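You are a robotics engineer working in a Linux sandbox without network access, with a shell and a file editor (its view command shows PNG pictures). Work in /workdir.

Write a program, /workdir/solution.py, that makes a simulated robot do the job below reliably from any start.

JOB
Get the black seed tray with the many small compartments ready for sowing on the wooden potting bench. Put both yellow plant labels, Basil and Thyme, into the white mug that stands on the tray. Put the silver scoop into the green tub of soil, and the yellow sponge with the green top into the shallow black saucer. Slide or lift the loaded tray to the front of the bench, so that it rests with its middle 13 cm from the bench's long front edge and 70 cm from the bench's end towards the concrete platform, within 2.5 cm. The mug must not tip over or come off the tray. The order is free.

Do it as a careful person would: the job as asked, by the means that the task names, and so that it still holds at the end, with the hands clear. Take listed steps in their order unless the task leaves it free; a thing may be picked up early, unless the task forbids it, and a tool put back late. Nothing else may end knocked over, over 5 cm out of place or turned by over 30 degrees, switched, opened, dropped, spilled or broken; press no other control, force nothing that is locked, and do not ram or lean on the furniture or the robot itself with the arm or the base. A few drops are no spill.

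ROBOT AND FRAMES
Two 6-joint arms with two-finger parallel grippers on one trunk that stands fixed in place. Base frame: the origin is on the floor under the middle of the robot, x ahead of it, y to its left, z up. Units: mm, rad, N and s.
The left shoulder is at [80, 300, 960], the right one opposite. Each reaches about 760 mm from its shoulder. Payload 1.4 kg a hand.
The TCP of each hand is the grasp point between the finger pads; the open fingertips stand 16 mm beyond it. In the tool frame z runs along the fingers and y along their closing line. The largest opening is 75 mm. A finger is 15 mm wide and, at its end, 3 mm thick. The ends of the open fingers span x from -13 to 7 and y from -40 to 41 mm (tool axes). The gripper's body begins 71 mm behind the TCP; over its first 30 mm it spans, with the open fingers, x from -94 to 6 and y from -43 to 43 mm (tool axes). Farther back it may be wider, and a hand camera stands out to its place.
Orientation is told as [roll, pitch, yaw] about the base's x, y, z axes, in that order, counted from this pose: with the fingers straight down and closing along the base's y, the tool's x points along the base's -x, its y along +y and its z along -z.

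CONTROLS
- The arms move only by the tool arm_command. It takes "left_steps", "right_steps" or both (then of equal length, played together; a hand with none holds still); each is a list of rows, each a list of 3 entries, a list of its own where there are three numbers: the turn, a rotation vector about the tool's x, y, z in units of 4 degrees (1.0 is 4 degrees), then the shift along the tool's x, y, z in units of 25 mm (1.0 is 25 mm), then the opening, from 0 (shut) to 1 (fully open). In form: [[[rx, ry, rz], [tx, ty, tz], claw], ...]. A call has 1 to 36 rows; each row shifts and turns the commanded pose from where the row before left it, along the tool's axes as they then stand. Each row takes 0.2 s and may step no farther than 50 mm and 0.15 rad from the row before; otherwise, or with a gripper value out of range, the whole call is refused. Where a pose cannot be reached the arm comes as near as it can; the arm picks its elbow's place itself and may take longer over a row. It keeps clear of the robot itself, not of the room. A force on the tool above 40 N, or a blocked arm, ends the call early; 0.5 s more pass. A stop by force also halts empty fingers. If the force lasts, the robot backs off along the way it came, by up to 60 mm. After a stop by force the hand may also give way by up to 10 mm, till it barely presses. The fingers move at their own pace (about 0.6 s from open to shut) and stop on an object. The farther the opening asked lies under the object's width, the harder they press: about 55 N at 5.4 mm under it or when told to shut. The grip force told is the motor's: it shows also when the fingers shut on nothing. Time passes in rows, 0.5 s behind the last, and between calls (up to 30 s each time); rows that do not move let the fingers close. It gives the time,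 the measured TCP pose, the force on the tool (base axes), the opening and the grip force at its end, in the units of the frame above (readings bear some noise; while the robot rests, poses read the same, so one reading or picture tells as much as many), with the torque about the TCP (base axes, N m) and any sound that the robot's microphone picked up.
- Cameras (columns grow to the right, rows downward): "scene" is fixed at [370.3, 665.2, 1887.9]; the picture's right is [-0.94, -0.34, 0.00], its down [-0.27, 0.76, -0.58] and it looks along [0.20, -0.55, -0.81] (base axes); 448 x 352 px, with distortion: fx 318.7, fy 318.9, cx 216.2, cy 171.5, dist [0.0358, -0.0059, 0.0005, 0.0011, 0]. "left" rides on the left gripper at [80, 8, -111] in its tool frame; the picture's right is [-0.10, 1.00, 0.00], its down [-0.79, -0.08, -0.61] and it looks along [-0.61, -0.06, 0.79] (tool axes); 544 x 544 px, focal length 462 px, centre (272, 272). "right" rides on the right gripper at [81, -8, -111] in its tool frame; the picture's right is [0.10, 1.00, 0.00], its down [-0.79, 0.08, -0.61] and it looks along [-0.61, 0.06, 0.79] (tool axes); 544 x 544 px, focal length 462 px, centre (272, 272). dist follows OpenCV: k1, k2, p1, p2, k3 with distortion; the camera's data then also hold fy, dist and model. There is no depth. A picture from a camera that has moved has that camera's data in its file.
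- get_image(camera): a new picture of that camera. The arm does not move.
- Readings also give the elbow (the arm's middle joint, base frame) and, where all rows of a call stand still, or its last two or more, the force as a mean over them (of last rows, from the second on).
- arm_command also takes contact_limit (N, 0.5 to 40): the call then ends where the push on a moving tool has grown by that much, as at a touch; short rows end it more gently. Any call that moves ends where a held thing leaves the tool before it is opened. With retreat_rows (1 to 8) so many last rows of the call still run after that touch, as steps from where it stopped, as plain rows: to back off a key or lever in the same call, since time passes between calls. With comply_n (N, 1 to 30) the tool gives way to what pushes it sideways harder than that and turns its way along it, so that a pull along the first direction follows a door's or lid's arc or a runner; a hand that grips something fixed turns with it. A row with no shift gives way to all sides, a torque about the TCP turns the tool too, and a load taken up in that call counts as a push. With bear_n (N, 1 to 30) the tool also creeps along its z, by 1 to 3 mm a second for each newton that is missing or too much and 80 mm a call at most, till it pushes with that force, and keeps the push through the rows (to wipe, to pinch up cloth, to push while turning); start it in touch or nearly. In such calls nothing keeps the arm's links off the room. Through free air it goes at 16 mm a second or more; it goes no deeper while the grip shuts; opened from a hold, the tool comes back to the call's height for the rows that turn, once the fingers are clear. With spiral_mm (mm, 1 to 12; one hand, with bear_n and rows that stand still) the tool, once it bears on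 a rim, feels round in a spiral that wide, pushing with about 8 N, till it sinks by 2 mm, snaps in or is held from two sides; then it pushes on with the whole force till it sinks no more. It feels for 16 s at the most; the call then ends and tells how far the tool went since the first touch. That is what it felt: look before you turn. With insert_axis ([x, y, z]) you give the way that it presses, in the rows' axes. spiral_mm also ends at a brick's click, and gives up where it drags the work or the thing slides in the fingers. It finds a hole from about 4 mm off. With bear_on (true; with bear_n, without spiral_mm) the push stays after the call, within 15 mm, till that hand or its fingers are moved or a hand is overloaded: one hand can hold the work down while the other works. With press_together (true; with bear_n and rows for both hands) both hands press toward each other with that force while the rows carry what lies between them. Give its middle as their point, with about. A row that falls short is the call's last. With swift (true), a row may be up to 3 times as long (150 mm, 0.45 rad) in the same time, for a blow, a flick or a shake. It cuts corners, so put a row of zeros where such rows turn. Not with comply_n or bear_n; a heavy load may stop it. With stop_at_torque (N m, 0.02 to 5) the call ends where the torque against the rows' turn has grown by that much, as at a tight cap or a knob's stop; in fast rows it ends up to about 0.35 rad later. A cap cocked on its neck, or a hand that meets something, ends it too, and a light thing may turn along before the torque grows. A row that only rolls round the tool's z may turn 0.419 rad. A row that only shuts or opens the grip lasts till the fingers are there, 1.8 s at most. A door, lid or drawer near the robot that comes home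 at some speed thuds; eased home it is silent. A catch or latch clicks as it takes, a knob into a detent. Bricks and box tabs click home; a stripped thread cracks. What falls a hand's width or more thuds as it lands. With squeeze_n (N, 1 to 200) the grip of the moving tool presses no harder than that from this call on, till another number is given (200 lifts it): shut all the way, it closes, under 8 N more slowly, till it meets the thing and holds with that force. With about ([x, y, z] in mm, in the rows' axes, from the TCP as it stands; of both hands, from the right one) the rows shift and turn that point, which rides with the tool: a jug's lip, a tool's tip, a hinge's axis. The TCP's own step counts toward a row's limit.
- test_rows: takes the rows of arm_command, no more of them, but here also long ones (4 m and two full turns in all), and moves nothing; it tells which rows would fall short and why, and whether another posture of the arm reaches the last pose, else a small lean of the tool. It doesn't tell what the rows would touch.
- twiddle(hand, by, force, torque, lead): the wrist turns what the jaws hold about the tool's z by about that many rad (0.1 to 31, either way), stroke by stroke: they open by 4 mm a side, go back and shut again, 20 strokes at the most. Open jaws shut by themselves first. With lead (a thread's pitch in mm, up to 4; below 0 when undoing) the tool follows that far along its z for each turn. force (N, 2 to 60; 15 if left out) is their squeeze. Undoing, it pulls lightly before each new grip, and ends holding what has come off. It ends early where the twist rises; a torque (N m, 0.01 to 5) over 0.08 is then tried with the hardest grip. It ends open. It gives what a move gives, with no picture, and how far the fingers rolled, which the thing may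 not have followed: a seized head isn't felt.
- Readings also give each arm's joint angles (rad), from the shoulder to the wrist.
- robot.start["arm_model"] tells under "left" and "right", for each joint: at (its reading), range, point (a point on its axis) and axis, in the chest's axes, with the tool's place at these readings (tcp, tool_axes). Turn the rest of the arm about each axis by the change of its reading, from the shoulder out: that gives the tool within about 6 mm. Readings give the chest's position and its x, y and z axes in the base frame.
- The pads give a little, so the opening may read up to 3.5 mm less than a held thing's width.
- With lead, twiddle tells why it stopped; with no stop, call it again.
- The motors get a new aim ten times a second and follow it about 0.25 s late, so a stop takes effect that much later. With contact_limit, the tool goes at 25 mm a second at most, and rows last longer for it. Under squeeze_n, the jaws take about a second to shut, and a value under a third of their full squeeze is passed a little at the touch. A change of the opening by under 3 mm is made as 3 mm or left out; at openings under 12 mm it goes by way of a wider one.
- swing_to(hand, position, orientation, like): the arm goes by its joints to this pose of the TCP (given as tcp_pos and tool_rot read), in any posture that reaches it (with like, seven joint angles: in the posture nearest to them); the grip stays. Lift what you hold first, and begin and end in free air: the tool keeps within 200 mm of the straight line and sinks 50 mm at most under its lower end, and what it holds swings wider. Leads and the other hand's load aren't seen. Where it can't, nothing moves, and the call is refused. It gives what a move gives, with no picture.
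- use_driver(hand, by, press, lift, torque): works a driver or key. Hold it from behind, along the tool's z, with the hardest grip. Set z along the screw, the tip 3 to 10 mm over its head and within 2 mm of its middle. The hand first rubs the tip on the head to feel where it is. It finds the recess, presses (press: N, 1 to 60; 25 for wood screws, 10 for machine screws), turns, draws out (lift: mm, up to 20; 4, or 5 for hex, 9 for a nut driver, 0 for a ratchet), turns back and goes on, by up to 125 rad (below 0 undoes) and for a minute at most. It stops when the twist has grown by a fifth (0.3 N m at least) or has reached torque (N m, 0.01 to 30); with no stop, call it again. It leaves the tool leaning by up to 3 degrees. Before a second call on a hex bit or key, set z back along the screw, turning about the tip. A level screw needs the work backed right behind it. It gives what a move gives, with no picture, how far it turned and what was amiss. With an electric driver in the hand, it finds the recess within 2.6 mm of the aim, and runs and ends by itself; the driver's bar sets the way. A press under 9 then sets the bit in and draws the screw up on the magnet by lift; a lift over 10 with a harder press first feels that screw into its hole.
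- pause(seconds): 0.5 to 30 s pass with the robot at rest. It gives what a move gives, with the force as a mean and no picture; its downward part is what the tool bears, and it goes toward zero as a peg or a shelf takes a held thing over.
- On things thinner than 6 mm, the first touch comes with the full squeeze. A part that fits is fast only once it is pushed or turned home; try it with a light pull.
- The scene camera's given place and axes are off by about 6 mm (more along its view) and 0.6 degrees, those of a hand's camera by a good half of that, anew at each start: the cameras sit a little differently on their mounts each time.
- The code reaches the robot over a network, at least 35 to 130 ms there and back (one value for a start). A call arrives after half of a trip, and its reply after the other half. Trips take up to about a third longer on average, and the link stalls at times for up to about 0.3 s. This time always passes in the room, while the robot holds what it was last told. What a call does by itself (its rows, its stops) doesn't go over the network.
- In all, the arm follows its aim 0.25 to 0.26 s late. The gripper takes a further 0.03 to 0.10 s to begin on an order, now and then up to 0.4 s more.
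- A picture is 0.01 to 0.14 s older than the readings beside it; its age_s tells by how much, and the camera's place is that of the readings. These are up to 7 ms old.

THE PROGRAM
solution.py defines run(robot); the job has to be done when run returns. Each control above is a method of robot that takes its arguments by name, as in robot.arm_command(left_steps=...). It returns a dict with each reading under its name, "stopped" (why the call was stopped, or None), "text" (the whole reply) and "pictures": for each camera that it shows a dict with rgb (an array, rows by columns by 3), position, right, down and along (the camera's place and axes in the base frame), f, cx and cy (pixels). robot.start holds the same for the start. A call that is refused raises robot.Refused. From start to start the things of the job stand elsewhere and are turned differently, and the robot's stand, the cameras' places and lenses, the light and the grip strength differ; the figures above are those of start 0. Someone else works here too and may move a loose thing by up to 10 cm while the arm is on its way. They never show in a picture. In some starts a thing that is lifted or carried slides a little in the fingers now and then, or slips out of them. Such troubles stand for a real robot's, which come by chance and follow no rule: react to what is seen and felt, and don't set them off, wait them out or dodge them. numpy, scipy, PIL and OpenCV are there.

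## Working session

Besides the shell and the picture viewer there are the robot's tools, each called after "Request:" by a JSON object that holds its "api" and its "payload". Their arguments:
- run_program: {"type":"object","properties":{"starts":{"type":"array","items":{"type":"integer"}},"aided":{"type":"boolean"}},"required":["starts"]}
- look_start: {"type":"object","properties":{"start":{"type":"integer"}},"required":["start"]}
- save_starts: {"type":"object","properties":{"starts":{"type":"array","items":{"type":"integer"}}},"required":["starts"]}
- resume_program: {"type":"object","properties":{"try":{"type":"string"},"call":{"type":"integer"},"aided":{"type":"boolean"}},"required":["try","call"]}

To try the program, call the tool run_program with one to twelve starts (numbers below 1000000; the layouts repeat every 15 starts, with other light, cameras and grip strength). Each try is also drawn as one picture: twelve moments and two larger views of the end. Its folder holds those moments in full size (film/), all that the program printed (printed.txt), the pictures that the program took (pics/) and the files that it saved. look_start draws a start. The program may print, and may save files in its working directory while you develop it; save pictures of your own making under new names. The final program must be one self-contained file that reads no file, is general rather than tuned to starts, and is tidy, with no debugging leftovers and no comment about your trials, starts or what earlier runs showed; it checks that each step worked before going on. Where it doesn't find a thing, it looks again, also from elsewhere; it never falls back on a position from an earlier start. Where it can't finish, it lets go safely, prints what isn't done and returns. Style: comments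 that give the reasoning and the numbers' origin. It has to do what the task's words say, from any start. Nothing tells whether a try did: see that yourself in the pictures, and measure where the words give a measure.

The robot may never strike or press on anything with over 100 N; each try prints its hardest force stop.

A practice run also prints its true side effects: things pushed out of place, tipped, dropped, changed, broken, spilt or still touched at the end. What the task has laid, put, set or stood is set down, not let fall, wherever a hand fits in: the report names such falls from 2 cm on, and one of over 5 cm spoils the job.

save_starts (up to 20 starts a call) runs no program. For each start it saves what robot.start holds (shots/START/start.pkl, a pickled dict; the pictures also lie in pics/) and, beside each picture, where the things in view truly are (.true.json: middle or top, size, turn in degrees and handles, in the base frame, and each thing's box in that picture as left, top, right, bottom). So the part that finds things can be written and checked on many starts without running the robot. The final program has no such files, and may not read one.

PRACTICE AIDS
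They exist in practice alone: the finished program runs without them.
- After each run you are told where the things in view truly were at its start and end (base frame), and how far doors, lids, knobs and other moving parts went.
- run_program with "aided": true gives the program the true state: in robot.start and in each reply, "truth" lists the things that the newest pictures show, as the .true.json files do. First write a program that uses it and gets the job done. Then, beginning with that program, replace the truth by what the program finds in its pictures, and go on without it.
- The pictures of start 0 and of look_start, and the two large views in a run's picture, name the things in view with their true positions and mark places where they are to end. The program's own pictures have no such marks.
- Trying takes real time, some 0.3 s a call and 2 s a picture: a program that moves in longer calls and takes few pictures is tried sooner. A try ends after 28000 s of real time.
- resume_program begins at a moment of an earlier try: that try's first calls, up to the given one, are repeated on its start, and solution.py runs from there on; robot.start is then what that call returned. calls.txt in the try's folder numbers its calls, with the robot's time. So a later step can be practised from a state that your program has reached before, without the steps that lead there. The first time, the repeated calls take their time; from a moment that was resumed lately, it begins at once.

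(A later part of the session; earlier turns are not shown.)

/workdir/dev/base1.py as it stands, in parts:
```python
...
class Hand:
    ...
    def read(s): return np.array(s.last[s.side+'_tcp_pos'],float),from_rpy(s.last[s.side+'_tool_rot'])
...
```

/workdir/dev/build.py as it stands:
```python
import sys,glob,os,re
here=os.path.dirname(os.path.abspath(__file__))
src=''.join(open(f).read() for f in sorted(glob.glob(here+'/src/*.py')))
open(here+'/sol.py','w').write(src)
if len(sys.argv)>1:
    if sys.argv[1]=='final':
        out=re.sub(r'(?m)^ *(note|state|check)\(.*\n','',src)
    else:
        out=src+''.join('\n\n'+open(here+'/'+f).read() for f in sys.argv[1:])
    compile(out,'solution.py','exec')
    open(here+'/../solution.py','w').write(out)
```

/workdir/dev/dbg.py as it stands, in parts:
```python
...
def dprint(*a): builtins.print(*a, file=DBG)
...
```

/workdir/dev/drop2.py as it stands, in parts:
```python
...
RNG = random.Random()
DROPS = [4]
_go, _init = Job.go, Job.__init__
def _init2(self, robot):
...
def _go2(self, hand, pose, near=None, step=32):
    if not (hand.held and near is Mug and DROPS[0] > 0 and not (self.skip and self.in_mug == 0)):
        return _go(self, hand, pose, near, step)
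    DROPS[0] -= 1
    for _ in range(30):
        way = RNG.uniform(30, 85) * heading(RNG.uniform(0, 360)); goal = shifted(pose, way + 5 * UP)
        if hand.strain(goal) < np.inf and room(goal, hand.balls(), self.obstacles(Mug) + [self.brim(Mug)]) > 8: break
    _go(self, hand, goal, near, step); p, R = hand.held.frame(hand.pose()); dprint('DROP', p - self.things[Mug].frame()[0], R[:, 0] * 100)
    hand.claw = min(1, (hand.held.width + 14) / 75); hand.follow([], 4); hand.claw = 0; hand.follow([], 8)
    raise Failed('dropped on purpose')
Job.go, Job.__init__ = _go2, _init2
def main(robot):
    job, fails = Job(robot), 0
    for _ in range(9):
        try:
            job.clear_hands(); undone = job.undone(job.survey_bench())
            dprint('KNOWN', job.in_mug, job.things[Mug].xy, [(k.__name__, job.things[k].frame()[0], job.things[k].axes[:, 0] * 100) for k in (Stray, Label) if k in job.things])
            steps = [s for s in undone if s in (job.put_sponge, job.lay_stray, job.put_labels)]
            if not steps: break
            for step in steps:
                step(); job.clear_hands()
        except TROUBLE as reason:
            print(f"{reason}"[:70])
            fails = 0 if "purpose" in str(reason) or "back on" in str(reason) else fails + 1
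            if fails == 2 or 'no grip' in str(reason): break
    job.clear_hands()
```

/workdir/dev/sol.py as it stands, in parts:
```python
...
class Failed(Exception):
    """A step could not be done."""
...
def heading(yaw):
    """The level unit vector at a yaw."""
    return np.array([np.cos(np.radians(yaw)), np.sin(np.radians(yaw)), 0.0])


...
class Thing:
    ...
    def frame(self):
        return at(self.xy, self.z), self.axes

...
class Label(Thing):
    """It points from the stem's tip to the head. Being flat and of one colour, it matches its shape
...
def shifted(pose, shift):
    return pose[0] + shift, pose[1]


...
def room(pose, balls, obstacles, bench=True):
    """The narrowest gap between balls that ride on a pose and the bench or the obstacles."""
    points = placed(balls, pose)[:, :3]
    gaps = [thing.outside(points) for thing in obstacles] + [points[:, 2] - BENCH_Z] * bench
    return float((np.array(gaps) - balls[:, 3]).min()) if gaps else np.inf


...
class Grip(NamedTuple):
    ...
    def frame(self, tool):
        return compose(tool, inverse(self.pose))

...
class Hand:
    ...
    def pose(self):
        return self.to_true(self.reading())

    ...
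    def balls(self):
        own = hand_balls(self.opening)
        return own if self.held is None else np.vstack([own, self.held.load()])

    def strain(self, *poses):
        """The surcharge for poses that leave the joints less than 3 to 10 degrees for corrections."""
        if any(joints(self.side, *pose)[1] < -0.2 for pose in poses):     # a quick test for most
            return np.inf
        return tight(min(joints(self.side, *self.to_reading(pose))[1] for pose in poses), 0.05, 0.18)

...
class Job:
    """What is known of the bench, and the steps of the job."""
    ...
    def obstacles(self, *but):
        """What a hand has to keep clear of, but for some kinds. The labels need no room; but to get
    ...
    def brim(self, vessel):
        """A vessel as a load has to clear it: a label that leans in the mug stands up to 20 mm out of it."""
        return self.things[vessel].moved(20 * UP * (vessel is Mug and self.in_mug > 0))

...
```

```bash
cd /workdir/dev; python3 - <<'E'
s=open('drop2.py').read()
i=s.index('    DROPS[0] -= 1'); j=s.index('Job.go, Job.__init__')
s=s[:i]+'''    DROPS[0] -= 1
    for _ in range(30):
        way = RNG.uniform(0, 70) * heading(RNG.uniform(20, 160)); goal = shifted(pose, way)
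        if hand.strain(goal) < np.inf and room(goal, hand.balls(), self.obstacles(Mug) + [self.brim(Mug)]) > 8: break
    follow = hand.follow
    def falling(path, rest=0, **o):
        del hand.follow
        k = int((len(path) - 3) * RNG.uniform(0.62, 0.95))
        follow(path[:k]); p, R = hand.held.frame(hand.pose()); dprint('DROP', p - self.things[Mug].frame()[0], R[:, 0] * 100)
        hand.claw = min(1, (hand.held.width + 14) / 75); follow(path[k:k + 3], 3); hand.claw = 0; follow([], 8)
        raise Failed('dropped on purpose')
    hand.follow = falling
    _go(self, hand, goal, near, step)
'''+s[j:]
s=s.replace('for _ in range(9):','for _ in range(10):')
open('drop2.py','w').write(s)
E
cat > dr.sh <<'E'
for d in ../runs/$1_start*; do echo "== $(basename $d)"; grep -E "^(DROP|KNOWN.*Stray|survey|laying|laid|no grip|the |there)" $d/debug.txt | sed 1d | sed -E 's/array//g; s/ read-aim.* open/ open/; s/, .\(.Label.*//; s/survey at [0-9.]+ //; s/\.0//g; s/ +/ /g' | cut -c1-170; done
E
python3 build.py dbg.py drop2.py
```

```text
(no output)
```

Request:
{"api": "run_program", "payload": {"starts": [16,18,20,22,23,24], "aided": true}}

```text
start 16: the program ran to its end; ended at 491 s after 227 calls; force stops 0; side effects: none; picture: runs/043_start16/film.png
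truly, at the start (base frame, mm): plant label middle [560.0, -170.0, 881.0], turned 0.0 degrees; enamel mug middle [627.0, 48.0, 970.0], turned 0.0 degrees; plant label middle [546.0, -234.0, 882.0], turned -19.0 degrees; soil scoop middle [529.0, 387.0, 901.0], turned 89.0 degrees; green soil tub middle [700.0, 410.0, 926.0], turned 0.0 degrees; sponge middle [666.0, -98.0, 896.0]; black pot saucer middle [713.0, -425.0, 892.0], turned -82.0 degrees; seed tray middle [632.0, 93.0, 905.0], turned 6.0 degrees; potting bench top top [810.0, -130.0, 880.0], turned -90.0 degrees; hand brush middle [590.0, -550.0, 919.0], turned -88.0 degrees; left potting bench drawer middle [730.0, 193.0, 741.0], slid to 0.0 (shut 0.0, open 385.0); right potting bench drawer middle [730.0, -452.0, 741.0], slid to -0.0 (shut 0.0, open 385.0)
truly, at the end (base frame, mm): plant label middle [808.0, -128.0, 881.0], turned -75.0 degrees; enamel mug middle [627.0, 48.0, 970.0], turned 0.0 degrees; plant label middle [609.0, 47.0, 976.0], turned -62.0 degrees; soil scoop middle [529.0, 387.0, 901.0], turned 89.0 degrees; green soil tub middle [700.0, 410.0, 926.0], turned 0.0 degrees; sponge middle [709.0, -427.0, 900.0]; black pot saucer middle [713.0, -425.0, 892.0], turned -82.0 degrees; seed tray middle [632.0, 93.0, 905.0], turned 6.0 degrees; potting bench top top [810.0, -130.0, 880.0], turned -90.0 degrees; hand brush middle [590.0, -550.0, 919.0], turned -88.0 degrees
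truly, parts that move: left potting bench drawer slides from 0 (shut) to 385 (open) mm: 0 at the start, 0 to 0 on the way, 0 at the end; right potting bench drawer slides from 0 (shut) to 385 (open) mm: -0 at the start, -0 to -0 on the way, -0 at the end; small spray bottle trigger turns from 0 (shut) to 20 (open) degrees: -0 at the start, -0 to -0 on the way, -0 at the end; desk fan speed dial turns from 0 (shut) to 120 (open) degrees: 0 at the start, 0 to 0 on the way, 0 at the end; desk fan vanes turns from 0 (shut) to 180 (open) degrees: 0 at the start, 0 to 0 on the way, 0 at the end
dropped on purpose
the label is out of reach
the label is out of reach

start 18: the program ran to its end; ended at 830 s after 359 calls; force stops 0; side effects: none; picture: runs/043_start18/film.png
truly, at the start (base frame, mm): plant label middle [510.0, -170.0, 882.0], turned 0.0 degrees; enamel mug middle [581.0, 59.0, 970.0], turned 0.0 degrees; plant label middle [491.0, -259.0, 881.0], turned -7.0 degrees; soil scoop middle [481.0, 447.0, 901.0], turned 88.0 degrees; green soil tub middle [667.0, 399.0, 926.0], turned -88.0 degrees; sponge middle [602.0, -130.0, 896.0]; black pot saucer middle [630.0, -350.0, 892.0], turned 0.0 degrees; seed tray middle [586.0, 104.0, 905.0], turned 6.0 degrees; potting bench top top [760.0, -130.0, 880.0], turned -90.0 degrees; hand brush middle [540.0, -550.0, 919.0], turned -88.0 degrees; left potting bench drawer middle [680.0, 193.0, 741.0], slid to 0.0 (shut 0.0, open 385.0); right potting bench drawer middle [680.0, -452.0, 741.0], slid to -0.0 (shut 0.0, open 385.0)
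truly, at the end (base frame, mm): plant label middle [562.0, 60.0, 977.0], turned -147.0 degrees; enamel mug middle [581.0, 59.0, 970.0], turned 0.0 degrees; plant label middle [691.0, 172.0, 931.0], turned 39.0 degrees; soil scoop middle [481.0, 447.0, 901.0], turned 88.0 degrees; green soil tub middle [667.0, 399.0, 926.0], turned -88.0 degrees; sponge middle [633.0, -353.0, 900.0]; black pot saucer middle [632.0, -350.0, 892.0], turned 0.0 degrees; seed tray middle [586.0, 104.0, 905.0], turned 6.0 degrees; potting bench top top [760.0, -130.0, 880.0], turned -90.0 degrees; hand brush middle [540.0, -550.0, 919.0], turned -88.0 degrees
truly, parts that move: left potting bench drawer slides from 0 (shut) to 385 (open) mm: 0 at the start, 0 to 0 on the way, 0 at the end; right potting bench drawer slides from 0 (shut) to 385 (open) mm: -0 at the start, -0 to -0 on the way, -0 at the end; desk fan speed dial turns from 0 (shut) to 120 (open) degrees: 0 at the start, 0 to 0 on the way, 0 at the end; small spray bottle trigger turns from 0 (shut) to 20 (open) degrees: -0 at the start, -0 to -0 on the way, -0 at the end; desk fan vanes turns from 0 (shut) to 180 (open) degrees: 0 at the start, 0 to 0 on the way, 0 at the end
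dropped on purpose
dropped on purpose
dropped on purpose
no grip takes the fallen label

start 20: the program ran to its end; ended at 494 s after 227 calls; force stops 0; side effects: none; picture: runs/043_start20/film.png
truly, at the start (base frame, mm): plant label middle [510.0, -170.0, 883.0], turned 0.0 degrees; enamel mug middle [584.0, 56.0, 970.0], turned 0.0 degrees; plant label middle [503.0, -194.0, 881.0], turned 8.0 degrees; soil scoop middle [495.0, 390.0, 901.0], turned 90.0 degrees; green soil tub middle [657.0, 426.0, 926.0], turned 92.0 degrees; sponge middle [607.0, -197.0, 896.0]; black pot saucer middle [630.0, -350.0, 892.0], turned 0.0 degrees; seed tray middle [589.0, 101.0, 905.0], turned 6.0 degrees; potting bench top top [760.0, -130.0, 880.0], turned -90.0 degrees; hand brush middle [540.0, -550.0, 919.0], turned -88.0 degrees; left potting bench drawer middle [680.0, 193.0, 741.0], slid to 0.0 (shut 0.0, open 385.0); right potting bench drawer middle [680.0, -452.0, 741.0], slid to -0.0 (shut 0.0, open 385.0)
truly, at the end (base frame, mm): plant label middle [534.0, 136.0, 931.0], turned -72.0 degrees; enamel mug middle [590.0, 42.0, 970.0], turned 0.0 degrees; plant label middle [503.0, -194.0, 881.0], turned 8.0 degrees; soil scoop middle [495.0, 390.0, 901.0], turned 90.0 degrees; green soil tub middle [657.0, 426.0, 926.0], turned 92.0 degrees; sponge middle [629.0, -350.0, 900.0]; black pot saucer middle [631.0, -350.0, 892.0], turned 0.0 degrees; seed tray middle [603.0, 71.0, 905.0], turned 7.0 degrees; potting bench top top [760.0, -130.0, 880.0], turned -90.0 degrees; hand brush middle [540.0, -550.0, 919.0], turned -88.0 degrees
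truly, parts that move: left potting bench drawer slides from 0 (shut) to 385 (open) mm: 0 at the start, 0 to 0 on the way, 0 at the end; right potting bench drawer slides from 0 (shut) to 385 (open) mm: -0 at the start, -0 to -0 on the way, -0 at the end; desk fan speed dial turns from 0 (shut) to 120 (open) degrees: 0 at the start, 0 to 0 on the way, 0 at the end; desk fan vanes turns from 0 (shut) to 180 (open) degrees: 0 at the start, 0 to 0 on the way, 0 at the end; small spray bottle trigger turns from 0 (shut) to 20 (open) degrees: -0 at the start, -0 to -0 on the way, -0 at the end
dropped on purpose
the fallen label could not be gripped
no grip takes the fallen label

start 22: the program ran to its end; ended at 476 s after 226 calls; force stops 0; side effects: none; picture: runs/043_start22/film.png
truly, at the start (base frame, mm): plant label middle [511.0, -268.0, 883.0], turned 3.0 degrees; enamel mug middle [578.0, -55.0, 970.0], turned 0.0 degrees; plant label middle [494.0, -295.0, 881.0], turned -75.0 degrees; soil scoop middle [479.0, 242.0, 901.0], turned 89.0 degrees; green soil tub middle [665.0, 337.0, 926.0], turned 168.0 degrees; sponge middle [679.0, -244.0, 896.0]; black pot saucer middle [630.0, -450.0, 892.0], turned 0.0 degrees; seed tray middle [583.0, -10.0, 905.0], turned 6.0 degrees; potting bench top top [760.0, -230.0, 880.0], turned -90.0 degrees; hand brush middle [540.0, -650.0, 919.0], turned -88.0 degrees; right potting bench drawer middle [680.0, -552.0, 741.0], slid to -0.0 (shut 0.0, open 385.0)
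truly, at the end (base frame, mm): plant label middle [559.0, -55.0, 976.0], turned -135.0 degrees; enamel mug middle [578.0, -55.0, 970.0], turned 0.0 degrees; plant label middle [722.0, -158.0, 881.0], turned -68.0 degrees; soil scoop middle [479.0, 242.0, 901.0], turned 89.0 degrees; green soil tub middle [665.0, 337.0, 926.0], turned 168.0 degrees; sponge middle [631.0, -449.0, 900.0]; black pot saucer middle [633.0, -450.0, 892.0], turned 0.0 degrees; seed tray middle [583.0, -10.0, 905.0], turned 6.0 degrees; potting bench top top [760.0, -230.0, 880.0], turned -90.0 degrees; hand brush middle [540.0, -650.0, 919.0], turned -88.0 degrees
truly, parts that move: right potting bench drawer slides from 0 (shut) to 385 (open) mm: -0 at the start, -0 to -0 on the way, -0 at the end; left potting bench drawer slides from 0 (shut) to 385 (open) mm: 0 at the start, 0 to 0 on the way, 0 at the end; small spray bottle trigger turns from 0 (shut) to 20 (open) degrees: -0 at the start, -0 to -0 on the way, -0 at the end; desk fan speed dial turns from 0 (shut) to 120 (open) degrees: 0 at the start, 0 to 0 on the way, 0 at the end
dropped on purpose
the label is out of reach
the label is out of reach

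start 23: the program crashed; ended at 100 s after 52 calls; force stops 0; side effects: none; picture: runs/043_start23/film.png
truly, at the start (base frame, mm): plant label middle [509.0, -170.0, 883.0], turned -2.0 degrees; enamel mug middle [645.0, 35.0, 970.0], turned 0.0 degrees; plant label middle [520.0, -230.0, 881.0], turned 0.0 degrees; soil scoop middle [495.0, 390.0, 901.0], turned 90.0 degrees; green soil tub middle [650.0, 410.0, 926.0], turned 0.0 degrees; sponge middle [650.0, -200.0, 896.0]; black pot saucer middle [630.0, -350.0, 892.0], turned 0.0 degrees; seed tray middle [650.0, 80.0, 905.0], turned 6.0 degrees; potting bench top top [760.0, -130.0, 880.0], turned -90.0 degrees; left potting bench drawer middle [680.0, 193.0, 741.0], slid to 0.0 (shut 0.0, open 385.0); right potting bench drawer middle [680.0, -452.0, 741.0], slid to -0.0 (shut 0.0, open 385.0)
truly, at the end (base frame, mm): plant label middle [509.0, -170.0, 883.0], turned -2.0 degrees; enamel mug middle [645.0, 35.0, 970.0], turned 0.0 degrees; plant label middle [520.0, -230.0, 881.0], turned 0.0 degrees; soil scoop middle [495.0, 390.0, 901.0], turned 90.0 degrees; green soil tub middle [650.0, 410.0, 926.0], turned 0.0 degrees; sponge middle [650.0, -200.0, 896.0]; black pot saucer middle [630.0, -350.0, 892.0], turned 0.0 degrees; seed tray middle [650.0, 80.0, 905.0], turned 6.0 degrees; potting bench top top [760.0, -130.0, 880.0], turned -90.0 degrees; hand brush middle [540.0, -550.0, 919.0], turned -88.0 degrees
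truly, parts that move: left potting bench drawer slides from 0 (shut) to 385 (open) mm: 0 at the start, 0 to 0 on the way, 0 at the end; right potting bench drawer slides from 0 (shut) to 385 (open) mm: -0 at the start, -0 to -0 on the way, -0 at the end; desk fan vanes turns from 0 (shut) to 180 (open) degrees: 0 at the start, 0 to 0 on the way, 0 at the end
Traceback (most recent call last):
  File "solution.py", line 2187, in run
    def run(robot): main(Spy(robot))
                    ~~~~^^^^^^^^^^^^
  File "solution.py", line 2247, in main
    dprint('KNOWN', job.in_mug, job.things[Mug].xy, [(k.__name__, job.things[k].frame()[0], job.things[k].axes[:, 0] * 100) for k in (Stray, Label) if k in job.things])
                                ~~~~~~~~~~^^^^^
KeyError: <class '<run_path>.Mug'>

start 24: the program ran to its end; ended at 882 s after 380 calls; force stops 0; side effects: none; picture: runs/043_start24/film.png
truly, at the start (base frame, mm): plant label middle [562.0, -170.0, 883.0], turned 3.0 degrees; enamel mug middle [630.0, 54.0, 970.0], turned 0.0 degrees; plant label middle [545.0, -223.0, 881.0], turned -16.0 degrees; soil scoop middle [545.0, 390.0, 901.0], turned 90.0 degrees; green soil tub middle [710.0, 370.0, 926.0], turned 1.0 degrees; sponge middle [706.0, -110.0, 896.0]; black pot saucer middle [680.0, -350.0, 892.0], turned 0.0 degrees; seed tray middle [635.0, 99.0, 905.0], turned 6.0 degrees; potting bench top top [810.0, -130.0, 880.0], turned -90.0 degrees; hand brush middle [590.0, -550.0, 919.0], turned -88.0 degrees; left potting bench drawer middle [730.0, 193.0, 741.0], slid to 0.0 (shut 0.0, open 385.0); right potting bench drawer middle [730.0, -452.0, 741.0], slid to -0.0 (shut 0.0, open 385.0)
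truly, at the end (base frame, mm): plant label middle [632.0, 35.0, 982.0], turned 43.0 degrees; enamel mug middle [630.0, 53.0, 970.0], turned 0.0 degrees; plant label middle [752.0, 147.0, 931.0], turned -63.0 degrees; soil scoop middle [545.0, 390.0, 901.0], turned 90.0 degrees; green soil tub middle [710.0, 370.0, 926.0], turned 1.0 degrees; sponge middle [677.0, -352.0, 900.0]; black pot saucer middle [680.0, -350.0, 892.0], turned 0.0 degrees; seed tray middle [637.0, 98.0, 905.0], turned 6.0 degrees; potting bench top top [810.0, -130.0, 880.0], turned -90.0 degrees; hand brush middle [590.0, -551.0, 919.0], turned -88.0 degrees
truly, parts that move: left potting bench drawer slides from 0 (shut) to 385 (open) mm: 0 at the start, 0 to 0 on the way, 0 at the end; right potting bench drawer slides from 0 (shut) to 385 (open) mm: -0 at the start, -0 to -0 on the way, -0 at the end; small spray bottle trigger turns from 0 (shut) to 20 (open) degrees: -0 at the start, -0 to -0 on the way, -0 at the end; desk fan speed dial turns from 0 (shut) to 120 (open) degrees: 0 at the start, 0 to 0 on the way, 0 at the end
dropped on purpose
dropped on purpose
the fallen label is back on the bench
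dropped on purpose
no grip takes the fallen label
```

```bash
cd /workdir/dev; bash dr.sh 043; echo; cat ../runs/043_start23/debug.txt | cut -c1-150; echo; grep -A14 "KNOWN.*Stray" ../runs/043_start20/debug.txt | head -24 | cut -c1-200 | sed 's/array//g'; grep -h "^mug " ../runs/04[13]_start*/debug.txt ../runs/03*_start*/debug.txt 2>/dev/null | awk '{print $NF}' | sort -n | uniq -c | head -20
```

```text
== 043_start16
DROP [ 12.5 -73.4 167.1] [23.8 15.4 95.9]
in_mug 1 [([808, -128, 881], -75, 180, [880, 882]), ([609, 47, 976], -62, 52, [934, 1018])]
the label is out of reach
in_mug 1 [([808, -128, 881], -75, 180, [880, 882]), ([609, 47, 976], -62, 52, [934, 1018])]
the label is out of reach
== 043_start18
DROP [ 18.2 -37.3 177.7] [20.7 14.8 96.7]
in_mug 1 [([563, 61, 976], -138, 52, [934, 1018]), ([649, -103, 881], 10, 0, [880, 882])]
DROP [ 14. 21.4 178. ] [20.8 15. 96.7]
in_mug 1 [([562, 60, 977], -147, 53, [932, 1022]), ([585, 311, 881], 40, 180, [880, 882])]
DROP [ 18.3 40.7 166.7] [ 25.3 -12.8 95.9]
in_mug 1 [([562, 60, 977], -147, 53, [932, 1021]), ([691, 172, 931], 39, 180, [930, 932])]
KNOWN 1 [564.3 56.6] [('Stray', ([687.9, 169.3, 931.9]), ([ 63.5, -77.3, 1. ]))]
no grip takes the fallen label
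== 043_start20
DROP [-32.2 34.1 157.3] [11.1 22.7 96.7]
in_mug 0 [([519, 169, 931], -62, 0, [930, 932]), ([503, -194, 881], 8, 0, [880, 882])]
KNOWN 0 [569.8 48. ] [('Stray', ([521.9, 160.7, 931.9]), ([89.8, 44.1, 1.6])), ('Label', ([ 500.1, -200.7, 880. ]), ([-11.8, 99.3, 0. ]))]
the fallen label could not be gripped
in_mug 0 [([534, 136, 931], -72, 0, [930, 932]), ([503, -194, 881], 8, 0, [880, 882])]
KNOWN 0 [577.3 34.3] [('Stray', ([537.1, 129. , 932.2]), ([95.4, 29.9, 1.3])), ('Label', ([ 501.1, -200.6, 880. ]), ([-11.5, 99.3, 0. ]))]
no grip takes the fallen label
== 043_start22
DROP [ 36.4 -68.3 164.7] [31.7 15.8 93.5]
in_mug 1 [([559, -55, 976], -135, 52, [933, 1020]), ([722, -158, 881], -68, 0, [880, 882])]
the label is out of reach
in_mug 1 [([559, -55, 976], -135, 52, [933, 1020]), ([722, -158, 881], -68, 0, [880, 882])]
the label is out of reach
== 043_start23
== 043_start24
DROP [-42.4 1. 158. ] [21.6 13.4 96.7]
in_mug 1 [([630, 35, 982], 40, 66, [934, 1030]), ([545, -223, 881], -16, 0, [880, 882])]
DROP [ 20.9 47.8 178.2] [21.8 13.4 96.7]
in_mug 1 [([630, 34, 982], 40, 66, [934, 1030]), ([641, 94, 935], 141, 91, [882, 989])]
KNOWN 1 [615.5 45. ] [('Stray', ([642.3, 85.6, 936.2]), ([ 65.8, -53.3, -53.1]))]
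laying [ 545.4 -125.3 953.2] [ 587.8 -132.3 918.1] [-68.5 11.2 -71.9]
laid t 588.7 true [ 545.5 -126.1 954.1] open 10.4 10.8 None []
the fallen label is back on the bench
in_mug 1 [([630, 34, 982], 40, 66, [934, 1030]), ([581, -125, 881], 82, 180, [880, 882])]
DROP [ 6.4 40.5 178.6] [12.9 22.1 96.7]
in_mug 1 [([632, 35, 982], 43, 66, [934, 1031]), ([752, 147, 931], -63, 180, [930, 932])]
KNOWN 1 [616.4 45.1] [('Stray', ([754.9, 134. , 929.2]), ([-88.7, -46.1, -2.9]))]
no grip takes the fallen label

route [0] 87.9 [96.30398679200505, 160.90019731066332]
route [0] 87.3 [95.6821463648397, 160.90019731066332]
route [0] 147.04 [160.90019731066332, 175.94818351696813]
route [0] 158.95 [175.94818351696813, 175.94818351696813]
route [0] 159.71 [176.68957981702943, 176.78077395003152]
route [0] 159.05 [175.46965181638166, 176.1616687692731]
route [0] 145.52 [175.48869114838385, 162.52127960988992]
route [0] 135.85 [162.59728754782145, 158.55263332037362]
route [0] 144.93 [160.30316507401199, 172.55603544083897]
route [0] 157.93 [174.8913959467834, 175.01944936091104]
route [0] 161.06 [178.27893229079382, 178.05918394605442]
route [0] 146.8 [178.88857748518285, 180.39566166923237]
route [0] 163.4 [180.41390230027469, 180.40234544362966]
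route [0] 145.19 [181.3932963203904, 167.5758412750581]
route [0] 147.04 [160.90019731066332, 175.94818351696813]
route [0] 158.95 [175.94818351696813, 175.94818351696813]
route [0] 161.86 [178.8393787027494, 178.91104228960103]
route [0] 161.84 [178.9605990365692, 178.83782522576462]
route [0] 143.71 [175.1379306161591, 160.7060577960474]
route [0] 129.41 [154.10495563897598, 152.03211079115408]
route [0] 136.32 [151.44569786160855, 165.71115555242568]
route [0] 149.04 [165.98205180354444, 166.30354816446606]
route [0] 151.03 [168.01416904712187, 168.08062955707874]
route [0] 136.56 [168.25877767353404, 168.57004174632698]
route [0] 149.29 [166.28644657420182, 166.34879311669215]
route [0] 136.66 [167.09014415570596, 162.1379685511638]
corner [444.9 623.9   0.8] 0.045371678 21
tray [649.5  85.    7. ] 0.64
mug [701.9  17.7   0. ] 0.02
tub [648.7 416.2   0. ] 0.83
saucer [ 633.2 -343.8    0. ] 0.93
brush [ 541.  -549.6   90. ] 0.69
sponge [ 652.5 -194.3    1. ] 0.97
scoop [494.5 395.5  91.5] 0.45
labels [array([ 524.6, -225.1,   90.5]), array([ 513.8, -166.2,   90. ])] 0.73
labels [array([ 513.8, -166.2,   90. ])] 0.64
survey at 100.2 in_mug 0 [([509.0, -170.0, 883.0], -2.0, 2, [880.0, 885.0]), ([520.0, -230.0, 881.0], 0.0, 0, [880.0, 882.0])]

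KNOWN 0 [569.8  48. ] [('Stray', ([521.9, 160.7, 931.9]), ([89.8, 44.1,  1.6])), ('Label', ([ 500.1, -200.7,  880. ]), ([-11.8,  99.3,   0. ]))]
route [0] 139.97 [158.00310478819029, 165.66502360898573]
plan left label [32.4 -3.1 -7. ] [ 160.9   19.  -173.6]
route [0] 5.59 [162.14258872479346, 22.5937813122175]
confirm mug [ 1.  -0.4  0. ] 0.26 0.28 True
touch t 374.2 true [547.9 177.5 942.3] read-aim [-1.   3.9  6.6] [ 0.  -0.7 -0.1] roll -17.5 F [-0.8, 0.8, 1.1] open 74.9 0.1 None []
down t 375.4 true [549.  177.5 937.3] read-aim [-1.4  3.8  4.1] [-0.  -0.3 -0.4] roll -17.4 F [-2.2, 0.7, 1.1] open 74.9 0.0 None []
confirm mug [ 1.2 -0.6  0. ] 0.28 0.31 True
shut t 383.0 true [557.1 172.8 944.5] read-aim [ 7.3 -0.9  9.8] [-0.9 -2.3  0. ] roll -18.8 F [-2.8, 0.6, 1.3] open 0.0 41.6 None []
route [0] 139.59 [165.44297279789427, 156.82260085632743]
the fallen label could not be gripped
route [0] 31.45 [22.465277685338123, 162.83128500910135]
route [0] 149.1 [160.90311988061148, 201.10095318659296]
route [0] 184.1 [201.10095318659296, 201.10095318659296]
route [0] 189.06 [206.05988138342263, 206.11278264243083]
--
KNOWN 0 [577.3  34.3] [('Stray', ([537.1, 129. , 932.2]), ([95.4, 29.9,  1.3])), ('Label', ([ 501.1, -200.6,  880. ]), ([-11.5,  99.3,   0. ]))]
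no grip takes the fallen label
      1 0.02
      1 0.32
      1 0.33
      2 0.34
      1 0.35
      1 0.36
      3 0.37
      1 0.38
      1 0.4
      3 0.41
      1 0.42
      2 0.43
      3 0.44
      5 0.45
      2 0.47
      3 0.48
      2 0.49
      3 0.5
      1 0.51
      2 0.52
```

```bash
cd /workdir; md5sum solution.py; ls; ls dev dev/src dev/src_v7; wc -l dev/src/* dev/src_v7/*
```

```text
a90be7e0998e790c9d06a3de003415f0  solution.py
dev
pics
runs
shots
solution.py
start0
dev:
T15.pkl
T16.pkl
T17.pkl
T18.pkl
T19.pkl
T20.pkl
T21.pkl
T22.pkl
T23.pkl
T24.pkl
T25.pkl
T26.pkl
T27.pkl
T28.pkl
T29.pkl
a.png
aim2.py
aimchk.py
b.png
ba0.py
back.py
base0.py
base1.py
build.py
c1.txt
c2.py
c2.txt
cacheall.sh
cmpast.py
cov.py
cycle.py
dbg.py
dr.sh
drop.py
drop2.py
e31.py
e32.py
e33.py
e34.py
e_find_stray.txt
ed.py
ev.py
exp.py
fa
frompics.py
home.py
jumps.py
kin.py
mont.py
moved.py
mugs.py
mugs2.py
names.txt
nudge.py
o1.txt
o2.txt
picked.py
plan0.py
plan1.py
plan2.py
plan3.py
plan4.py
plan5.py
poses.pkl
r0.txt
r1.txt
reg.py
replay.py
scoops.pkl
seen.py
show.py
slips.py
sol.py
split.py
src
src_v1
src_v2
src_v3
src_v4
src_v5
src_v6
src_v7
st
stop.py
sv.py
sw
sw.py
sw2
t1.py
t10.py
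t11.py
t12.py
t13.py
t14.py
t15.py
t16.py
t17.py
t18.py
t19.py
t2.py
t20.py
t21.py
t22.py
t23.py
t24.py
t25.py
t26.py
t27.py
t28.py
t29.py
t3.py
t30.py
t31.py
t32.py
t33.py
t34.py
t35.py
t35b.py
t36.py
t37.py
t4.py
t5.py
t6.py
t7.py
t8.py
t9.py
tidy1.py
touch.py
tr.py
u1.py
u2.py
u3.py
u4.py
u5.py
u6.py
u7.py
unused.py
v1.py
v2.py
v3.py
v4.pkl
v4.py
v5.py
v6.py
v7.py
v8.py

dev/src:
a_geometry.py
b_survey.py
c_things.py
d_hand.py
e_find.py
f_plan.py
g_job.py

dev/src_v7:
a_geometry.py
b_survey.py
c_things.py
d_hand.py
e_find.py
f_plan.py
g_job.py
   132 dev/src/a_geometry.py
   354 dev/src/b_survey.py
   252 dev/src/c_things.py
   281 dev/src/d_hand.py
   384 dev/src/e_find.py
   122 dev/src/f_plan.py
   624 dev/src/g_job.py
   132 dev/src_v7/a_geometry.py
   354 dev/src_v7/b_survey.py
   218 dev/src_v7/c_things.py
   281 dev/src_v7/d_hand.py
   294 dev/src_v7/e_find.py
    92 dev/src_v7/f_plan.py
   548 dev/src_v7/g_job.py
  4068 total
```

```bash
cd /workdir/dev; cat build.py; cp -r src src_v8wip; mv src src_tmp; cp -r src_v7 src; python3 build.py final; md5sum ../solution.py; cp ../solution.py solution_v7.py; rm -rf src; mv src_tmp src; ls -d src*
```

```text
import sys,glob,os,re
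here=os.path.dirname(os.path.abspath(__file__))
src=''.join(open(f).read() for f in sorted(glob.glob(here+'/src/*.py')))
open(here+'/sol.py','w').write(src)
if len(sys.argv)>1:
    if sys.argv[1]=='final':
        out=re.sub(r'(?m)^ *(note|state|check)\(.*\n','',src)
    else:
        out=src+''.join('\n\n'+open(here+'/'+f).read() for f in sys.argv[1:])
    compile(out,'solution.py','exec')
    open(here+'/../solution.py','w').write(out)
cf5e7587ce7477a7410defc4a847aac2  ../solution.py
src
src_v1
src_v2
src_v3
src_v4
src_v5
src_v6
src_v7
src_v8wip
```

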